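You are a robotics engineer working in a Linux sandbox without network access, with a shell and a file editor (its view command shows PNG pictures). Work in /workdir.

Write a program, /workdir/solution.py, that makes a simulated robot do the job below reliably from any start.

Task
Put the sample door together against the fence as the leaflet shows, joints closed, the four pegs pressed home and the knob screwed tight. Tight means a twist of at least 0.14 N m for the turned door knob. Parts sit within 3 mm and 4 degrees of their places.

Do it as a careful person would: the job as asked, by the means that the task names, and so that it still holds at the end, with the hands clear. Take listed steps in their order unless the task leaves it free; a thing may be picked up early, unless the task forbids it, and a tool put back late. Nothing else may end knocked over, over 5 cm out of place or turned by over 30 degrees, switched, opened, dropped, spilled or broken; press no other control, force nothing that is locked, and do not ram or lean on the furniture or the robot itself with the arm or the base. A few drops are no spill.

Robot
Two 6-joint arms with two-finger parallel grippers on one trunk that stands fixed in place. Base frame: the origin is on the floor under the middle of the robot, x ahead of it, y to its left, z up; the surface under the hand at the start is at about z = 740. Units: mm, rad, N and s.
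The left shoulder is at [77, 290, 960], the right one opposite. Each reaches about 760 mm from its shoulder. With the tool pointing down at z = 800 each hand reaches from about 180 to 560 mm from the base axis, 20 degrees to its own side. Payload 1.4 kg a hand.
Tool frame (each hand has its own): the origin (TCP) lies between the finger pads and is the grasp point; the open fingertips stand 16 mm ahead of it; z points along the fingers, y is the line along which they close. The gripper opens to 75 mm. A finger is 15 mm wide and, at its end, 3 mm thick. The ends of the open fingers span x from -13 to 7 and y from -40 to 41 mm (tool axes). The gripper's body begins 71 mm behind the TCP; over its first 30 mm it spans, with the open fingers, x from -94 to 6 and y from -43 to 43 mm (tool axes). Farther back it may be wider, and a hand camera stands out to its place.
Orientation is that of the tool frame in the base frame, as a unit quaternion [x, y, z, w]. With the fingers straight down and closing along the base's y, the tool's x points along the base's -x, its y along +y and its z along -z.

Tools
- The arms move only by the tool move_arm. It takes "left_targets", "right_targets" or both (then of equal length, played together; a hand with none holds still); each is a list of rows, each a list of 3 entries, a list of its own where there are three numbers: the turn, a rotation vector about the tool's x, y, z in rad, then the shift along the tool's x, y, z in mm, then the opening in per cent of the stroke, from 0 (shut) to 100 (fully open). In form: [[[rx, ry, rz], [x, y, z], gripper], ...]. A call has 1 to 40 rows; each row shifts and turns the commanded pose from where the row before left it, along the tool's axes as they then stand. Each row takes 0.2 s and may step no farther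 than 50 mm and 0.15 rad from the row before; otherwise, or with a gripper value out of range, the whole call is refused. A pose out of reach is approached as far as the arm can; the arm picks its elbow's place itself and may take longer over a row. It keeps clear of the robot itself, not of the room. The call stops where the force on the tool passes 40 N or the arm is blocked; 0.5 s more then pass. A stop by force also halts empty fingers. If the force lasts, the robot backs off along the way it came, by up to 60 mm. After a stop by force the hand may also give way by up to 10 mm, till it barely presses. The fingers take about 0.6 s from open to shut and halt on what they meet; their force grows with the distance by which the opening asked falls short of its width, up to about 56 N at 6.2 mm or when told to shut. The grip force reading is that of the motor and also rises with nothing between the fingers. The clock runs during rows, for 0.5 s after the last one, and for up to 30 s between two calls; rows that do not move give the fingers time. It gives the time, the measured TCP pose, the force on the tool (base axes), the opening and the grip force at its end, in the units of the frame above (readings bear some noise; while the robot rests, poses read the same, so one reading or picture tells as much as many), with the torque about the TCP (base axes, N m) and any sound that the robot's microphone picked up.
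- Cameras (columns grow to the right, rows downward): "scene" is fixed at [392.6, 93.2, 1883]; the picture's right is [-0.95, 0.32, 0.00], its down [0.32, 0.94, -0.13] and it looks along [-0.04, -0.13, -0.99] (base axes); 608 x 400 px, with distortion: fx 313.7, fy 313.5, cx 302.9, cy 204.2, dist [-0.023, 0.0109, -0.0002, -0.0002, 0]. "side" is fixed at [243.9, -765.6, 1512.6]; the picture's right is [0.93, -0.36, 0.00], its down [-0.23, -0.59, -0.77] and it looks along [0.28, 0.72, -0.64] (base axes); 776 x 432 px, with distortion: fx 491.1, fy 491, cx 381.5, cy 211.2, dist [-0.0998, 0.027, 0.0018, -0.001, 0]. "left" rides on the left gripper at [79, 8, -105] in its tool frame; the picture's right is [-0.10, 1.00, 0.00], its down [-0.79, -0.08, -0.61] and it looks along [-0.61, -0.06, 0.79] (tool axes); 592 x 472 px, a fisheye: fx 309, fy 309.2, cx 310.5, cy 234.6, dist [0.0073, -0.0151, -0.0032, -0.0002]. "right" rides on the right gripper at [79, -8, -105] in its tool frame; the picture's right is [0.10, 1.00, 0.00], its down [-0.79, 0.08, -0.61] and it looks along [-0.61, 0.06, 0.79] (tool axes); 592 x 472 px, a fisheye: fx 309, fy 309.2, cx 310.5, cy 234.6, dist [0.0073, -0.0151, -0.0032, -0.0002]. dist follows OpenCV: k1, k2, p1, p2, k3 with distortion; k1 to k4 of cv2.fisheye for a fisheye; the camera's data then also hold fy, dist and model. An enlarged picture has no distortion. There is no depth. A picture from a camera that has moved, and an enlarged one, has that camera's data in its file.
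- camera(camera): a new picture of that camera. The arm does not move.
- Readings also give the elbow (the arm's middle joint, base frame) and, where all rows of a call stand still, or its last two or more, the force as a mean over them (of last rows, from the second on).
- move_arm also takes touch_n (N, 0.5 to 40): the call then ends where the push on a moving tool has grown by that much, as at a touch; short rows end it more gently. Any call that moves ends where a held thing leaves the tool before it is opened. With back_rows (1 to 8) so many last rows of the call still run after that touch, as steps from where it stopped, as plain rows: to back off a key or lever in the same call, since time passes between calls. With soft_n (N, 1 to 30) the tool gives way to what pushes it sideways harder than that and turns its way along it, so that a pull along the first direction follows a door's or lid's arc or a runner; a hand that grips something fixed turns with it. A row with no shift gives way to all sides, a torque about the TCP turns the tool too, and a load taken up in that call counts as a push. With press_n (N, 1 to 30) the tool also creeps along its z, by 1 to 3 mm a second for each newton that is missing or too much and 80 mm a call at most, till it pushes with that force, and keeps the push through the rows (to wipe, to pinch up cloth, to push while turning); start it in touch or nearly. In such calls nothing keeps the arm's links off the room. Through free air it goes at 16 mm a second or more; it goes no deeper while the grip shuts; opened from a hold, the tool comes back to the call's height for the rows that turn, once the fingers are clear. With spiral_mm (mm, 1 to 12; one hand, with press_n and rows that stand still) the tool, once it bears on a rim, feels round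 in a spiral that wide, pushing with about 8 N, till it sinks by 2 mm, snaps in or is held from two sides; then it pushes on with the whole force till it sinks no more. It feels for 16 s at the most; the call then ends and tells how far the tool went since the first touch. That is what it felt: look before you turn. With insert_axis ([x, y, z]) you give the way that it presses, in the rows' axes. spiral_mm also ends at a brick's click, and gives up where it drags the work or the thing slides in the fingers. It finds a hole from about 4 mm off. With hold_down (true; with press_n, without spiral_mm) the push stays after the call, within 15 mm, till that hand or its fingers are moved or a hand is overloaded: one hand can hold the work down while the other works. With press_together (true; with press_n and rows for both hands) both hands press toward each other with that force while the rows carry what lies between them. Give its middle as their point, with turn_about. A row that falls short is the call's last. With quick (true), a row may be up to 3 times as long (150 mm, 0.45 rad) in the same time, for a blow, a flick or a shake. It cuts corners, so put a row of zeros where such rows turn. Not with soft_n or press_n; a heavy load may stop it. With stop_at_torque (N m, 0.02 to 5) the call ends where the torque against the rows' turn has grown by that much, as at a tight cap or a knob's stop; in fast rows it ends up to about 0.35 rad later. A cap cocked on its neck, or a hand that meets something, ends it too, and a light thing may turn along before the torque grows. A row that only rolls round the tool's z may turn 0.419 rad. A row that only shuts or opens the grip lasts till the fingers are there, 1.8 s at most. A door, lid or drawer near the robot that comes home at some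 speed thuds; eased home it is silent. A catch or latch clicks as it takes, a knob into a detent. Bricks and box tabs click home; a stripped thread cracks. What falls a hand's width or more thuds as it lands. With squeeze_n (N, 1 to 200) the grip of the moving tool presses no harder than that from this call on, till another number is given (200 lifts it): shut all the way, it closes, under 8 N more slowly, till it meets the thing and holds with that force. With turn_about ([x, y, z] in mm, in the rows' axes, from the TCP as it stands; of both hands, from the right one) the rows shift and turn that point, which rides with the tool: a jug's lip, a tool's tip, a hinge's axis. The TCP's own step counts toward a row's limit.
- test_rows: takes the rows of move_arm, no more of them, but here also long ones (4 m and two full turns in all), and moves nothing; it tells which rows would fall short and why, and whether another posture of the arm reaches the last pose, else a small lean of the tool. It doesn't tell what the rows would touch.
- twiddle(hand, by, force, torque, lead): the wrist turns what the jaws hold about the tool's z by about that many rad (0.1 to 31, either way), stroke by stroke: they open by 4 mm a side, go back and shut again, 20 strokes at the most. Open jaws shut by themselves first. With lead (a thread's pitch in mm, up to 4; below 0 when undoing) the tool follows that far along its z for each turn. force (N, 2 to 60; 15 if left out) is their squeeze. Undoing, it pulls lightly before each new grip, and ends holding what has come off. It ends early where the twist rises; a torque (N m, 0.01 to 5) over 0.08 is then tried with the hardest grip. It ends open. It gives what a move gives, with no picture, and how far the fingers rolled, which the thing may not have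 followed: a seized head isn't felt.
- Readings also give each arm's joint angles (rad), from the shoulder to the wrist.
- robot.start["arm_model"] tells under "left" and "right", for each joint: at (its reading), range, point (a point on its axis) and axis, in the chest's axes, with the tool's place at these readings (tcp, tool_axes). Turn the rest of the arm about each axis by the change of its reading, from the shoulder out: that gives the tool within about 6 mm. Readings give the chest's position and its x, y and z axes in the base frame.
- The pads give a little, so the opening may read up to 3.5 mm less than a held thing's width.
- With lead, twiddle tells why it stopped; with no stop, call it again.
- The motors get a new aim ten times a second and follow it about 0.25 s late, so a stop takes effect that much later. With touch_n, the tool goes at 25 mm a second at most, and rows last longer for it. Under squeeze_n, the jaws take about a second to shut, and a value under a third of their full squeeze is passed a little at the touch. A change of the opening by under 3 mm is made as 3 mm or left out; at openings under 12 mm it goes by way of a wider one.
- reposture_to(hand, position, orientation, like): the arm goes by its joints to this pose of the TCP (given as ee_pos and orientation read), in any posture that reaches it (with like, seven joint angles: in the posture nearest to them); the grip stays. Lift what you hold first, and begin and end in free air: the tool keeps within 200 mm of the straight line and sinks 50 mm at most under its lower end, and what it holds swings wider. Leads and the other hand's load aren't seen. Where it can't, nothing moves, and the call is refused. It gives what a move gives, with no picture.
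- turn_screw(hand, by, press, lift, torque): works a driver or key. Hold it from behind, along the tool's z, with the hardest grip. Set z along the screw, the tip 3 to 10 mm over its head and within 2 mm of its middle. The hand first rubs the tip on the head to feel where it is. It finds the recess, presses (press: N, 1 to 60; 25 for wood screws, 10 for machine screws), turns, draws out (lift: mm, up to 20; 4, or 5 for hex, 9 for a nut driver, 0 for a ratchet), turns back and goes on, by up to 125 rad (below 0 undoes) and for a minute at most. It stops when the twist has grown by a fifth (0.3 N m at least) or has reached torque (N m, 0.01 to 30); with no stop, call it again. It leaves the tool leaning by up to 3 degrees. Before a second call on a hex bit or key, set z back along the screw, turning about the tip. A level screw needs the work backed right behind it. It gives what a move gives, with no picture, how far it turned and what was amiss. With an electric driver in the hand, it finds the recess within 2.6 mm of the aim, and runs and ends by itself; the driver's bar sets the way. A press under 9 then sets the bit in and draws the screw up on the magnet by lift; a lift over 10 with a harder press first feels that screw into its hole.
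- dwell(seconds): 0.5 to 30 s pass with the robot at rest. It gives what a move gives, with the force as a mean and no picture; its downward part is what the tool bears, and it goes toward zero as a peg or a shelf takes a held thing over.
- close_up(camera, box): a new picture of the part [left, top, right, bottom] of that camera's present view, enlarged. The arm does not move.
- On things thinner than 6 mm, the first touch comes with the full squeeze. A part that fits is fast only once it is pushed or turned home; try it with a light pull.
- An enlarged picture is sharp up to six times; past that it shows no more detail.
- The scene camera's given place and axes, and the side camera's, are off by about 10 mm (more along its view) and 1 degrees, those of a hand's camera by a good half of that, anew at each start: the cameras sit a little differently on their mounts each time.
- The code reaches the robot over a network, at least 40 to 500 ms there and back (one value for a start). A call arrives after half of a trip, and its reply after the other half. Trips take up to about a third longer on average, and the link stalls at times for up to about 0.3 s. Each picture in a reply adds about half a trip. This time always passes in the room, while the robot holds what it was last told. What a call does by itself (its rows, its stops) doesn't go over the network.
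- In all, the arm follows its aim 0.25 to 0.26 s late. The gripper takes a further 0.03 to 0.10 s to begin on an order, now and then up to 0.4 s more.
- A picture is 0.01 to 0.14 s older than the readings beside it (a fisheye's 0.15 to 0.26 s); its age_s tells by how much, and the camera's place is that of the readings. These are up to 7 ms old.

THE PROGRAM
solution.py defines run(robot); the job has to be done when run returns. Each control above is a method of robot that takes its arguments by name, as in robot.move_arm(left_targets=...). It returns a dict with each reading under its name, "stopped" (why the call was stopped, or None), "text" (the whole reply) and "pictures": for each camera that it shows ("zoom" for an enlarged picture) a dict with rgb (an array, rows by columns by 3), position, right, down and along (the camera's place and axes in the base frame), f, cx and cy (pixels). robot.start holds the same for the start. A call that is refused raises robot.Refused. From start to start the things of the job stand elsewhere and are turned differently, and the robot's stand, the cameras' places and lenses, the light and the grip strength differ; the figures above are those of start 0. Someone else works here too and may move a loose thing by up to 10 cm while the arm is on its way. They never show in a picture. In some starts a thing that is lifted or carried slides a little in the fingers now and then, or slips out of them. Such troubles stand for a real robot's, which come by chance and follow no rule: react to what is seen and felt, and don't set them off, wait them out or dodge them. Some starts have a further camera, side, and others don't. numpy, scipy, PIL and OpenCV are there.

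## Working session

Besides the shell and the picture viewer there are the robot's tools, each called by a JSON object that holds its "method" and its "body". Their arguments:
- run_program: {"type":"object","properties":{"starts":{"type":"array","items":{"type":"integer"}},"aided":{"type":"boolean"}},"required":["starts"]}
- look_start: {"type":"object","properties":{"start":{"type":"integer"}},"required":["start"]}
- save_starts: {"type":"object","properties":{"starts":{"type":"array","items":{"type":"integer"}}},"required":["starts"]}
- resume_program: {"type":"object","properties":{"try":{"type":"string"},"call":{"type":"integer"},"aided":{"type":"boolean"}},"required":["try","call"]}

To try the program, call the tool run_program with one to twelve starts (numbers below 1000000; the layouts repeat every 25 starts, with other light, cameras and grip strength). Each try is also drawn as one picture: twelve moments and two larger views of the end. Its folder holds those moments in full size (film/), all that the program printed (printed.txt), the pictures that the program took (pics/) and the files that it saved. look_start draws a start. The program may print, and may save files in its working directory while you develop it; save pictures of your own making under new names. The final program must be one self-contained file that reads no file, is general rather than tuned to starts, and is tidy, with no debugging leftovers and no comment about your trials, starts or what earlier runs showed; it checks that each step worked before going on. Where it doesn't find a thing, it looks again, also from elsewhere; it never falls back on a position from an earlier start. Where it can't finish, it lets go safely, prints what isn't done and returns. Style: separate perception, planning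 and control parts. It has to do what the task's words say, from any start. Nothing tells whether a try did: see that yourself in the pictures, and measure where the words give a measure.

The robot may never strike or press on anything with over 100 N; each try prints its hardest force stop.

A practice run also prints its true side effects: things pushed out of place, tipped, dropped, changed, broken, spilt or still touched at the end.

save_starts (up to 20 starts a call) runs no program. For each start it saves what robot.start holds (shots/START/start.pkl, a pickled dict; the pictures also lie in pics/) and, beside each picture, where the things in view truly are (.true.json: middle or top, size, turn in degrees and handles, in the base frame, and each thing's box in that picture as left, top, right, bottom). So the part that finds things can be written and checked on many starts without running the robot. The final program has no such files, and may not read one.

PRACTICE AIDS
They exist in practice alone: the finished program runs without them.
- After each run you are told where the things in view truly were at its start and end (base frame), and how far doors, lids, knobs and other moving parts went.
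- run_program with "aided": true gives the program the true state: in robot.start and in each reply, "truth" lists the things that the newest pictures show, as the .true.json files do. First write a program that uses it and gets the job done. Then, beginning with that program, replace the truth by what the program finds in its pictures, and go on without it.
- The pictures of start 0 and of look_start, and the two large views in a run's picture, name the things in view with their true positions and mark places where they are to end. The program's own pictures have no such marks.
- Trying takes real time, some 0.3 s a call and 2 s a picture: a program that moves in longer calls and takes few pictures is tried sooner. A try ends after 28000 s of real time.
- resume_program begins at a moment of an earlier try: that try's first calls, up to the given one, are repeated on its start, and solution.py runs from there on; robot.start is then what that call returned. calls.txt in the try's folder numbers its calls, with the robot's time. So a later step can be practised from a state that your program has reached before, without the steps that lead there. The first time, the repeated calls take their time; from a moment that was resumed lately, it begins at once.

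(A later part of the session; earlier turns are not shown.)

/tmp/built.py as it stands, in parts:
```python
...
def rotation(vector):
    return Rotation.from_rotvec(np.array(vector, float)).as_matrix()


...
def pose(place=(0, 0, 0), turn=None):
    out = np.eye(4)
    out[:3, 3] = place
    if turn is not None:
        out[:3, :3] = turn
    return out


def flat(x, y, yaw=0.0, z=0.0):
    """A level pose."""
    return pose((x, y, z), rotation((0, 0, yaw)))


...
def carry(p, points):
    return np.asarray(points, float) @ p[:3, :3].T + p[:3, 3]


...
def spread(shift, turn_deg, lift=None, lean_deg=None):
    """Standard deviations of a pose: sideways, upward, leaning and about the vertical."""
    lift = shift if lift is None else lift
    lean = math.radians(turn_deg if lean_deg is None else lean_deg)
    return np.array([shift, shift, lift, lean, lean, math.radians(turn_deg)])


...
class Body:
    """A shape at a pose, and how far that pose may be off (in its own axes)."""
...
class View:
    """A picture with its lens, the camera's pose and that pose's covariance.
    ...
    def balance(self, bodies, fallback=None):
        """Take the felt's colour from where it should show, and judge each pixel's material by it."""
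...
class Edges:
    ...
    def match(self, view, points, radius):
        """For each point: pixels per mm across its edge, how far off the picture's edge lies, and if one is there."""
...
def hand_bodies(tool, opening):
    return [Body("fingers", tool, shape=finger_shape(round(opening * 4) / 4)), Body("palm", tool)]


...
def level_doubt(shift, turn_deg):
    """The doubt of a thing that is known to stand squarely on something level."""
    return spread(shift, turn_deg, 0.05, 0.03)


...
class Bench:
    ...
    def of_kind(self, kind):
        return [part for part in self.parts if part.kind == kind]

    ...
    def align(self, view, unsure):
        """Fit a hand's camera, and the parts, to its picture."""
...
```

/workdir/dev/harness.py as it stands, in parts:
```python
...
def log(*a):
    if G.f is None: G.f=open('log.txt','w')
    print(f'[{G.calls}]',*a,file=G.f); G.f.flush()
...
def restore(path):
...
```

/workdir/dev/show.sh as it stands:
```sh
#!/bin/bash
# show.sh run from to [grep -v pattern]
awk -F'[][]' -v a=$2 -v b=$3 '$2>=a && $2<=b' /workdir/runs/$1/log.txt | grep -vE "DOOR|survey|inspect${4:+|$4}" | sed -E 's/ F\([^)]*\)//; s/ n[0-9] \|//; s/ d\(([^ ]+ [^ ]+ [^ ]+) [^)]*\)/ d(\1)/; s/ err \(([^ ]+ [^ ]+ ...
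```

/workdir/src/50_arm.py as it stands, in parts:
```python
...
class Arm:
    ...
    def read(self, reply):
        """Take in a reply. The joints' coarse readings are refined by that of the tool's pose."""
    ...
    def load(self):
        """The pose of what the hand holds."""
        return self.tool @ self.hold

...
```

```bash
cd /workdir && W=200 dev/show.sh 031_start12 395 560 "settle|line|dip|swing" | cut -c1-175 | head -70
```

```text
[397] look #91 l (-76.2 112.1 23.9 0.5 27) sh 0.67/1033 d(0.2 0.7 0.3) n1
[403] look #92 l (-74.2 109.2 68.7 1.1 27.2) sh 0.74/1418 d(0.3 0.1 -0.2) rail (20.9 111.4 0 -179.8 0) 0.87/231 T(0.1 -1.4 0 -180 0)
[403] ===== laying the tongued stile t=703 real=1231
[403] fetch tongued stile right grip (5.5 -1 17.6 91 19.4) open 59 final False
[406] look #93 r (-161.3 -353.3 65.5 -77.9 19.8) sh 0.74/818 d(1.2 1.6 1) tongued (-156.6 -352.8 -3.5 -169.4 21.9) 0.71/190 T(0.3 0.2 1 -170 19)
[406] fetch tongued stile right grip (-1 0.8 19.2 -89.2 20.1) open 59 final False
[408] look #94 r (-160.8 -350.7 66.4 -78.2 20.4) sh 0.72/832 d(0.4 -0.1 0.4) tongued (-160.7 -352.3 -9.7 11.4 15.5) 0.51/193 T(-1.8 -0.6 5 -170 19)
[411] look #95 r (-158.9 -352.2 31.5 -77.1 20.7) sh 0.74/714 d(1.1 0.2 0.7) tongued (-160.4 -351.3 -6.5 11.5 16.8) 0.61/155 T(-1.8 -1.8 1.9 -170 19)
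[417] look #96 r (-166.6 -350.4 12.8 -80.7 18.9) sh 0.79/493 d(-0.7 -0.9 -0.2) tongued (-161.7 -350.7 -8.3 4.9 14.8) 0.66/126 T(-5 -3.3 -1.3 -175 48)
[417] pick tongued stile opening 41.8 force 55.2
[420] look #97 r (-166 -349.8 75.4 -81.4 18.7) sh 0.83/594 d(0.5 0.7 0.7) tongued (-161.2 -349.6 53.5 7.2 12.2) 0.48/151 T(-5.1 -5.5 -3.2 -173 49)
[422] look #98 r (-122 -272 75.8 -88.7 6.7) sh 0.81/600 d(-1.9 -1.1 0) tongued (-122 -272.1 53.5 0 0.6) 0.38/199 T(-5.4 -6 -1.1 -180 37)
[425] look #99 r (-121 -271 29.7 -88.8 5.7) sh 0.80/277 d(0 -1.2 0.4) tongued (-121.4 -270.8 7.6 -0.1 0.4) 0.45/200 T(-5.2 -6.3 -1.1 -180 36)
[434] look #100 r (-120.9 -270.9 29.4 -88.9 5.8) sh 0.79/277 d(-0.3 0.3 0.2) tongued (-121.3 -270.6 7.3 -0.1 0.5) 0.44/198 T(-5.2 -5.6 -0.8 -180 36)
[443] look #101 r (-120.6 -270.7 29.6 -88.9 5.8) sh 0.81/277 d(0 0.1 0.1) tongued (-121 -270.1 7.5 -0.1 0.5) 0.46/197 T(-5.5 -6.1 -1 -180 36)
[457] look #102 r (-115.2 -269.3 69.3 -88.9 6.3) sh 0.57/801 d(0.5 0.6 0.3) tongued (-115.9 -270 0 0.6 0) 0.13/287 T(0.4 -6 -0.5 -180 0) LOW tongu(-116 -270)0.13/287
[457] fetch tongued stile right grip (2.5 -2.9 20.3 90 20) open 59 final True
[460] look #103 r (-113.4 -269.8 72.1 90.5 20.2) sh 0.60/988 d(-0.6 1.1 1.6) tongued (-114.6 -272.5 0 0.1 0) 0.52/283 T(-0.9 -3.5 -0.5 -180 0)
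[463] look #104 r (-110.6 -275 41.9 90.2 20) sh 0.50/875 d(0.4 0.1 1) tongued (-114.2 -272.7 0 0.2 0) 0.36/306 T(-1.3 -3.3 -0.5 -180 0) LOW tongu(-114 -273)0.36/306
[466] look #105 r (-115.2 -275.3 20.7 90.1 20.2) sh 0.55/347 d(-0.6 0.1 0.2) tongued (-115.7 -272.6 0.1 -0.1 0.8) 0.35/252 T(-1.9 -3.2 0.4 -180 0)
[466] pick tongued stile opening 42.6 force 54.8
[470] look #106 r (-114 -8.4 69.7 89.9 18.9) sh 0.80/356 d(0.4 -2.1 -1.3) tongued (-114.1 -5.9 50.1 -0.9 1.1) 0.42/235 T(-2.5 -3.9 -2.6 -180 2)
[473] look #107 r (-115.1 -4 25.4 91 17.9) sh 0.64/298 d(0.2 0.4 0.4) tongued (-116.1 -2.2 3.1 0.8 1.3) 0.46/261 T(-1.5 -4.1 0.4 -179 2)
[480] look #108 r (-113.1 -0.7 23.8 90.2 19.3) sh 0.70/328 d(-0.3 -0.4 -0.8) tongued (-113.8 1.7 1.2 0.1 0.6) 0.47/262 T(-1.6 -3.6 1.2 -180 2)
[488] look #109 r (-111.3 -2.6 25.2 90 18.8) sh 0.70/325 d(1.1 -1.3 -0.9) tongued (-111.9 -0.5 2.6 -0.2 0.6) 0.47/263 T(-1.4 -3.5 0.9 -180 2)
[494] look #110 r (-110 -2 70.1 90.1 19.4) sh 0.70/867 d(0 -0.2 0.4) tongued (-114 0.5 0 0 0) 0.52/292 T(-0.5 -3.5 -0.5 -180 0)
[501] look #111 l (-153.9 3.2 69.5 0.1 24.9) sh 0.77/1880 d(-1 0.7 -0.6) tongued (-111.1 -0.8 0 -0.2 0) 0.88/399 T(-3.4 -2.2 -0.5 -180 0)
[506] look #112 l (-139.3 -1.1 22.2 0.1 25.3) sh 0.77/1022 d(-0.1 0.5 0.1) tongued (-99.3 -1.1 0 -0.3 0) 0.80/331 T(-3.2 -1.9 -0.5 -180 0)
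[508] look #113 l (-138.1 1.4 20.6 0 24.8) sh 0.75/1002 d(-0.4 0.2 -0.1) tongued (-98.7 -1.3 0 -0.2 0) 0.82/328 T(-2.8 -1.6 -0.5 -180 0)
[510] look #114 l (-138.3 1.6 20.8 -0.3 24) sh 0.79/1015 d(-0.6 -0.1 -0.2) tongued (-98.7 -1.6 0 -0.1 0) 0.78/325 T(-2.8 -1.4 -0.5 -180 0)
[512] look #115 l (-138 1.7 20.7 -0.4 23.9) sh 0.76/1015 d(-0.5 -0.4 0) tongued (-98.5 -1.5 0 -0.1 0) 0.76/325 T(-3 -1.5 -0.5 -180 0)
[514] look #116 l (-138 1.8 20.9 -0.6 23.3) sh 0.79/1023 d(-0.4 -0.2 0.2) tongued (-98.6 -1.4 0 -0.1 0) 0.75/325 T(-2.9 -1.6 -0.5 -180 0)
[516] look #117 l (-138.1 1.9 21.2 -0.6 22.9) sh 0.78/1031 d(-0.1 0.1 0) tongued (-98.6 -1.6 0 -0.1 0) 0.75/326 T(-2.9 -1.4 -0.5 -180 0)
[518] look #118 l (-138.1 2.3 21.2 -0.7 22.9) sh 0.77/1029 d(0.3 -0.1 0.3) tongued (-98.6 -1.3 0 -0.2 0) 0.72/324 T(-2.9 -1.7 0.5 -180 0)
[520] look #119 l (-138.3 2.7 21.3 -0.9 22.8) sh 0.79/1031 d(-0.1 -0.2 0.1) tongued (-98.6 -0.9 0 -0.2 0) 0.74/324 T(-2.9 -2.1 0.5 -180 0)
[522] look #120 l (-138.5 3.1 21.9 -0.9 22.8) sh 0.79/1038 d(0.8 -1 0.9) tongued (-98.5 -0.4 0 -0.2 0) 0.73/325 T(-3 -2.6 -0.5 -180 0)
[524] look #121 l (-138.5 3.1 21.8 -1.1 22.7) sh 0.80/1043 d(0.2 -0.3 0.4) tongued (-98.6 -0.7 0 -0.1 0) 0.76/326 T(-2.9 -2.2 0.5 -180 0)
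[526] look #122 l (-138.6 3.2 21.9 -1.2 22.8) sh 0.80/1045 d(-0.2 -0.2 0.1) tongued (-98.5 -0.8 0 -0.1 0) 0.73/325 T(-3 -2.2 0.5 -180 0)
[528] look #123 l (-138.8 3.5 22.1 -1.4 23) sh 0.80/1043 d(-0.1 0 0) tongued (-98.5 -0.6 0 -0.1 0) 0.75/326 T(-3 -2.3 0.5 -180 0)
[533] look #124 l (-136.5 4.5 65.6 1.1 25.7) sh 0.73/1696 d(0.5 2 -0.5) tongued (-98.1 -14.6 0 -0.1 0) 0.62/379 T(-3.4 12.6 -0.5 -180 0)
[533] ===== laying the tongued stile t=886 real=1625
[533] fetch tongued stile left grip (2.5 1.5 19.9 -90 10) open 59 final True
[535] look #125 l (-95.2 -8.4 69 -89.3 9.5) sh 0.53/792 d(0.4 1.5 0.5) tongued (-101.7 -14.6 0 -0.2 0) 0.29/314 T(0.2 12.6 -0.5 -180 0) LOW tongu(-102 -15)0.29/314
[535] fetch tongued stile left grip (2.5 50 19 90 0) open 59 final True
[537] look #126 l (-100.7 -64.6 64.8 -90.6 0.1) sh 0.68/675 d(0 -0.4 -0.2) tongued (-97.8 -14.6 0 179.8 0) 0.44/241 T(1.3 12.6 -0.5 -180 0)
[537] fetch tongued stile left grip (2.5 1.5 19.9 -90 10) open 59 final True
[539] look #127 l (-102 -13.7 66.3 -90.3 9.1) sh 0.57/789 d(0.2 1.4 0.4) tongued (-101.9 -14.6 0 -0.2 0) 0.38/308 T(0.4 12.6 -0.5 -180 0) LOW tongu(-102 -15)0.38/308
[539] fetch tongued stile left grip (2.5 50 19 90 0) open 59 final True
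[541] look #128 l (-97 -63.6 67.7 -90 0.7) sh 0.67/744 d(0.5 -0.5 0.4) tongued (-97.7 -14.6 0 179.7 0) 0.44/245 T(1.2 12.6 -0.5 -180 0)
[544] look #129 l (-100.5 -61.3 39.3 -90.1 0.6) sh 0.64/559 d(-0.2 0.7 -0.4) tongued (-97.6 -14.6 0 179.7 0) 0.40/234 T(1.1 12.6 -0.5 -180 0) LOW tongu(-98 -15)0.40/234
[551] look #130 l (-100.5 -64 20.4 -90.5 0.8) sh 0.83/231 d(-0.4 -0.2 0) tongued (-98.5 -14.8 0.1 179.8 1.2) 0.46/180 T(0.7 12.8 0.4 -180 0)
[551] pick tongued stile opening 42.6 force 54.9
[555] look #131 l (-113.1 51.1 68.3 89.4 1.1) sh 0.78/433 d(0.9 1 0.8) tongued (-115.7 2.2 47.7 -0.4 1.1) 0.45/187 T(1.2 -14.9 -2.2 0 2)
[559] look #132 l (-111.4 51.1 25.4 89.9 0.8) sh 0.78/316 d(-0.1 0.4 -0.2) tongued (-113.6 1.9 5.7 0.2 0.3) 0.46/188 T(2.1 -14.8 -1.2 0 1)
```

```bash
cd /workdir && ls runs/031_start12/pics | sed 's/^[0-9]*_//' | sort | uniq -c; cat runs/031_start12/pics/406_right.json | head -c 900; echo; cat dev/t_hand.py; ls runs/011* runs/012* | head -30
```

```text
    205 left.json
    205 left.png
     39 right.json
     39 right.png
      6 scene.json
      6 scene.png
      1 side.json
      1 side.png
     15 zoom.json
     15 zoom.png

import sys; sys.path.insert(0,'/workdir/dev')
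from lib import *
import glob
for run in sys.argv[1:] or sorted(glob.glob('runs/01[12]_start*')):
    L=pickle.load(open(run+'/log.pkl','rb')); P={d['tag'][4:]:(list(d['pics'].items())[0],d) for d in L if d['tag'].startswith('pic')}
    K,TB=truth_world(L[0]['truth']); B=[Body(*b) for b in pickle.load(open(run+'/found.pkl','rb'))]; M={}; out=run[5:]
    for tag,((h,p),d) in P.items():
        if h not in('left','right'): continue
        st=d['state']; w=st[h+'_gripper_width']; C=inverse(K)@stated_pose(p); T=inverse(K)@tool_of(st,h)
        v=View(p,C,np.diag(spread(14,3)**2),hand_bodies(T,w)); v.balance(B+v.riders)
        if h not in M: vm,fm=fit_mount(p,inverse(T)@C,np.diag(spread(6,.4)**2),w,v.felt); M[h]=vm.pose; out+=f' mount {fm.share:.2f}'
        for r in v.riders: r.pose=C@inverse(M[h])
        A=B+v.riders; place_camera(v,A); v.balance(A); S=[b for b in B if b.doubt is None or b.doubt[3]<.01]; f=Fit(v,A,S,{v:C}); out+=f' | {tag} {f.share:.2f}'
        if tag.startswith('part'):
            t=L[0]['truth'][int(tag[4:])]; c=carry(inverse(K),t['centre']); b=min(B[1:],key=lambda b:np.linalg.norm(b.middle-c)); O=[x for x in B if x is not b]
            o=[Body(b.kind,b.pose,spread(4,3,4,9) if t['tilt']>2 else b.doubt)]; o.append(reversed_body(o[0])); sc=[examine(v,O,x) for x in o]; k=int(np.argmax(sc)); B[B.index(b)]=b=o[k]
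            tb=min(TB[1:],key=lambda b:np.linalg.norm(b.middle-c)); out+=f' {b.kind[:5]} {sc[0]:.2f}/{sc[1]:.2f} {(b.middle-c).round(1)} y{np.degrees(wrap(yaw_of(b.pose)-yaw_of(tb.pose))):.0f} l{np.degrees(lean_of(b.pose)):.0f}/{t["tilt"]}'
        cv2.imwrite(f'/tmp/h_{run.split("start")[1]}_{tag}.png',draw(v,B+v.riders,1.5))
    print(out)
runs/011_start12:
calls.txt
film
film.png
found.pkl
log.pkl
mid_left.png
mid_right.png
part0.png
part1.png
part2.png
part3.png
pics
printed.txt
scene.png
solution.py
zoom0.png
zoom1.png
zoom2.png

runs/012_start1:
calls.txt
film
film.png
found.pkl
log.pkl
mid_left.png
mid_right.png
part0.png
part1.pngcat: runs/031_start12/pics/406_right.json: No such file or directory
```

```bash
cd /workdir && ls runs/031_start12/pics | grep png | sort -n | head -40 | tr '\n' ' '; echo; grep -n camera runs/031_start12/calls.txt | head -12; grep " look " runs/031_start12/log.txt | head -3; cat runs/031_start12/pics/$(ls runs/031_start12/pics | grep right.json | sed -n 3p)
```

```text
000_left.png 000_right.png 000_scene.png 000_side.png 004_scene.png 005_zoom.png 006_zoom.png 007_zoom.png 010_right.png 013_right.png 015_right.png 018_right.png 021_right.png 026_right.png 031_right.png 035_right.png 040_right.png 043_right.png 052_right.png 054_right.png 064_right.png 067_right.png 070_right.png 074_right.png 077_right.png 081_right.png 085_right.png 092_right.png 096_left.png 099_left.png 101_left.png 104_left.png 107_left.png 114_left.png 122_scene.png 123_zoom.png 124_zoom.png 125_zoom.png 127_left.png 131_left.png 
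3:3 8.1 s camera
8:8 23.5 s camera
10:10 29.4 s camera
12:12 34.0 s camera
14:14 37.6 s camera
17:17 41.9 s camera
21:21 46.4 s camera
25:25 53.5 s camera
28:28 57.5 s camera
32:32 61.0 s camera
35:35 63.5 s camera
42:42 71.8 s camera
[8] look #1 r (-60.1 -131.1 151.8 0.1 14.8) sh 0.70/2463 d(-12.4 -40.3 16.1 -5.9 2.2 -0.1) n1
[10] look #2 r (-88.3 -141.6 117.4 68.5 10.0) sh 0.82/838 d(1.0 -7.9 1.4 -0.5 1.2 -0.4) n1
[12] look #3 r (-19.3 -248.8 113.2 0.5 18.7) sh 0.82/1670 d(1.0 1.0 4.7 0.4 -0.6 0.6) n1
{"position": [388.0, -154.2, 956.1], "right": [-0.9594, 0.281, -0.0274], "down": [0.1463, 0.578, 0.8028], "along": [0.2414, 0.7662, -0.5957], "f": 309.0, "cx": 310.5, "cy": 234.6, "fy": 309.2, "dist": [0.0073, -0.0151, -0.0032, -0.0002], "model": "fisheye", "age_s": 0.174}
```

```bash
cd /workdir && cat > dev/cases.py <<'E'
"""dev: rebuild (view, bodies, part, truth) cases from the logs of run 031"""
import sys; sys.path.insert(0,'/workdir/dev')
from harness import *
import re,glob
def pics_of(run):
    cams=[int(l.split()[0]) for l in open(f'{run}/calls.txt') if l.rstrip().endswith(' camera')]
    fs=[f for f in sorted(glob.glob(f'{run}/pics/*.png'),key=lambda f:int(f.split('/')[-1].split('_')[0])) if 'zoom' not in f and '/000_' not in f]
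    assert len(cams)==len(fs),(len(cams),len(fs)); return dict(zip(cams,fs))
def load_pic(f):
    p=json.load(open(f[:-3]+'json')); p['rgb']=cv2.imread(f)[...,::-1].copy(); return p
def nums(s): return [float(x) for x in s.split()]
def looks(run):
    pics=pics_of(run); cps=sorted(int(f.split('_')[-1][:-4]) for f in glob.glob(f'{run}/cp_*.pkl')); L=open(f'{run}/log.txt').read().split('\n')
    for i,l in enumerate(L):
        m=re.match(r'\[(\d+)\] look #(\d+) (.) \(([^)]*)\).* \| (\w+) \(([^)]*)\) ([\d.]+)/(\d+) T\(([^)]*)\)',l)
        if m:
            n=int(m[1]); yield dict(run=run,n=n,num=int(m[2]),side={'l':'left','r':'right'}[m[3]],tool=nums(m[4]),kind=m[5],est=nums(m[6]),share=float(m[7]),T=nums(m[9]),pic=pics[n],cp=max(c for c in cps if c<n),cpn=min([c for c in cps if c>=n] or [cps[-1]]),inspect=' inspect ' in L[i+1])
def case(c,opening=75):
    j=restore(f"{c['run'][5:]}/cp_{c['cp']}.pkl"); j2=restore(f"{c['run'][5:]}/cp_{c['cpn']}.pkl"); arm=[a for a in j2.worker.arms if a.side==c['side']][0]
    x,y,z,h,t=c['tool']; T=pose((x,y,z),rotation((0,0,np.radians(h)))@rotation((0,-np.radians(t),0))@DOWN)
    kind=[k for k in LOOSE_PARTS if k.startswith(c['kind'])][0]; sh=SHAPES[kind]
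    e=flat(*c['est'][:2],np.radians(c['est'][3]),c['est'][2]); mid=carry(e,sh.middle)+c['T'][:3]
    true=flat(0,0,np.radians(c['T'][3])); true[:3,3]=mid-true[:3,:3]@sh.middle
    b=j.bench; near=min(b.of_kind(kind),key=lambda p:np.linalg.norm(p.middle-mid)); b.parts.remove(near)
    v=View(load_pic(c['pic']),T@arm.mount,np.diag(spread(3,1.5)**2),hand_bodies(T,opening)); v.balance(b.bodies+v.riders,j2.bench.felt.get(c['side']))
    return v,b,arm,kind,true
if __name__=='__main__':
    out=[]
    for run in sorted(glob.glob('runs/031_*')):
        for c in looks(run):
            if c['inspect'] and c['kind'] not in('peg','knob') and abs(c['T'][4])<2:
                v,b,arm,kind,true=case(c); true[2,3]=round(true[2,3]/17)*17
                part=Body(kind,true,level_doubt(1,.5)); b.parts.append(part); fit=b.align(v,[]); b.parts.remove(part)
                if fit.share>.45: out.append((c,v.pose,part.pose,fit.shares[part]))
                print(run[-7:],c['n'],kind,'%.2f %.2f'%(fit.share,fit.shares[part]),flush=True)
    pickle.dump(out,open('/tmp/cases.pkl','wb'))
E
timeout 560 python3 dev/cases.py | awk '{printf "%s; ", $0} END{print NR}' | cut -c1-4000
```

```text
0Traceback (most recent call last):
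  File "/workdir/dev/cases.py", line 30, in <module>
    for c in looks(run):
             ~~~~~^^^^^
  File "/workdir/dev/cases.py", line 17, in looks
    n=int(m[1]); yield dict(run=run,n=n,num=int(m[2]),side={'l':'left','r':'right'}[m[3]],tool=nums(m[4]),kind=m[5],est=nums(m[6]),share=float(m[7]),T=nums(m[9]),pic=pics[n],cp=max(c for c in cps if c<n),cpn=min([c for c in cps if c>=n] or [cps[-1]]),inspect=' inspect ' in L[i+1])
                                                                                                                                                                                 ~~~^^^^^^^^^^^^^^^^^^^^^^^
ValueError: max() iterable argument is empty
```

```bash
cd /workdir && ls runs/031_start0 | grep cp_ | sort -t_ -k2 -n | head -4; sed -i 's/cp=max(c for c in cps if c<n)/cp=max([c for c in cps if c<n] or cps[:1])/' dev/cases.py; timeout 560 python3 dev/cases.py | awk '{printf "%s; ", $0} END{print NR}' | sed 's/start//g' | cut -c1-4000
```

```text
cp_34.pkl
cp_54.pkl
cp_103.pkl
cp_115.pkl
_0 14 rail 0.86 0.97; _0 43 rail 0.68 0.89; _0 57 rail 0.84 0.89; _0 80 rail 0.64 0.69; _0 106 rail 0.64 0.85; _0 118 board 0.64 0.67; _0 141 board 0.67 0.86; _0 160 board 0.64 0.61; _0 184 board 0.66 0.89; _0 202 board 0.60 0.63; _0 227 board 0.74 0.88; _0 242 board 0.69 0.59; _0 266 board 0.79 0.91; _0 289 tongued stile 0.63 0.73; _0 317 tongued stile 0.75 0.95; _0 587 tongued stile 0.74 0.88; _0 802 tongued stile 0.69 0.87; _0 811 tongued stile 0.79 0.87; 11 14 rail 0.74 0.82; 11 43 rail 0.73 0.87; 11 56 rail 0.86 0.83; 11 79 rail 0.52 0.67; 11 105 rail 0.66 0.86; 11 117 board 0.56 0.55; 11 140 board 0.62 0.85; 11 159 board 0.56 0.60; 11 194 board 0.70 0.83; 11 213 board 0.55 0.67; 11 235 board 0.73 0.82; 11 245 board 0.72 0.76; 11 259 board 0.64 0.57; 11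 283 board 0.78 0.84; 11 311 tongued stile 0.72 0.65; 11 334 tongued stile 0.75 0.96; 11 351 tongued stile 0.76 0.94; 11 360 tongued stile 0.83 0.97; 11 540 tongued stile 0.71 0.88; 11 672 tongued stile 0.73 0.89; 11 887 tongued stile 0.70 0.91; 11 897 tongued stile 0.78 0.92; 12 14 rail 0.71 0.80; 12 44 rail 0.61 0.84; 12 54 rail 0.81 0.72; 12 84 rail 0.52 0.72; 12 128 rail 0.66 0.82; 12 138 board 0.49 0.40; 12 184 board 0.61 0.54; 12 205 board 0.64 0.78; 12 223 board 0.52 0.53; 12 246 board 0.65 0.81; 12 263 board 0.52 0.53; 12 287 board 0.67 0.81; 12 303 board 0.73 0.71; 12 313 board 0.77 0.76; 12 325 board 0.64 0.50; 12 356 board 0.72 0.78; 12 460 tongued stile 0.64 0.72; 12 501 tongued stile 0.75 0.87; 12 535 tongued stile 0.67 0.70; 12 537 tongued stile 0.75 0.70; 12 539 tongued stile 0.65 0.67; 12 541 tongued stile 0.72 0.63; 12 572 tongued stile 0.73 0.83; 12 605 tongued stile 0.76 0.83; 12 637 tongued stile 0.75 0.78; 12 670 tongued stile 0.77 0.77; 12 702 tongued stile 0.66 0.72; 12 735 tongued stile 0.75 0.89; 12 767 tongued stile 0.78 0.82; 12 798 tongued stile 0.79 0.82; 15 27 board 0.74 0.72; 15 52 rail 0.82 0.84; 15 81 rail 0.68 0.88; 15 91 rail 0.84 0.78; 15 114 rail 0.77 0.89; 15 138 rail 0.61 0.86; 15 148 board 0.59 0.49; 15 169 board 0.69 0.88; 15 191 board 0.63 0.70; 15 214 board 0.72 0.90; 15 231 board 0.62 0.68; 15 254 board 0.72 0.88; 15 269 board 0.40 0.46; 15 283 board 0.81 0.77; 15 294 board 0.70 0.59; 15 318 board 0.81 0.90; 15 367 tongued stile 0.64 0.72; 15 391 tongued stile 0.77 0.96; 15 670 tongued stile 0.74 0.86; _3 14 rail 0.75 0.97; _3 38 rail 0.68 0.88; _3 49 rail 0.84 0.79; _3 80 rail 0.68 0.79; _3 109 rail 0.66 0.85; _3 119 board 0.59 0.57; _3 143 board 0.66 0.72; _3 163 board 0.64 0.63; _3 186 board 0.68 0.89; _3 212 board 0.57 0.61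; _3 233 board 0.70 0.87; _3 248 board 0.21 0.11; _3 258 board 0.80 0.77; _3 268 board 0.68 0.58; _3 292 board 0.78 0.87; _3 363 tongued stile 0.67 0.73; _3 385 tongued stile 0.77 0.93; _3 460 tongued stile 0.74 0.87; _8 46 board 0.70 0.62; _8 76 rail 0.82 0.88; _8 99 rail 0.66 0.89; _8 109 rail 0.84 0.80; _8 133 rail 0.60 0.88; _8 162 rail 0.66 0.87; _8 175 board 0.56 0.47; _8 200 board 0.66 0.78; _8 220 board 0.61 0.63; _8 249 board 0.73 0.75; _8 267 board 0.60 0.68; _8 290 board 0.73 0.83; _8 305 board 0.76 0.72; _8 323 board 0.70 0.61; _8 346 board 0.80 0.88; _8 381 tongued stile 0.74 0.73; _8 433 tongued stile 0.75 0.95; _8 941 tongued stile 0.77 0.91; 125
```

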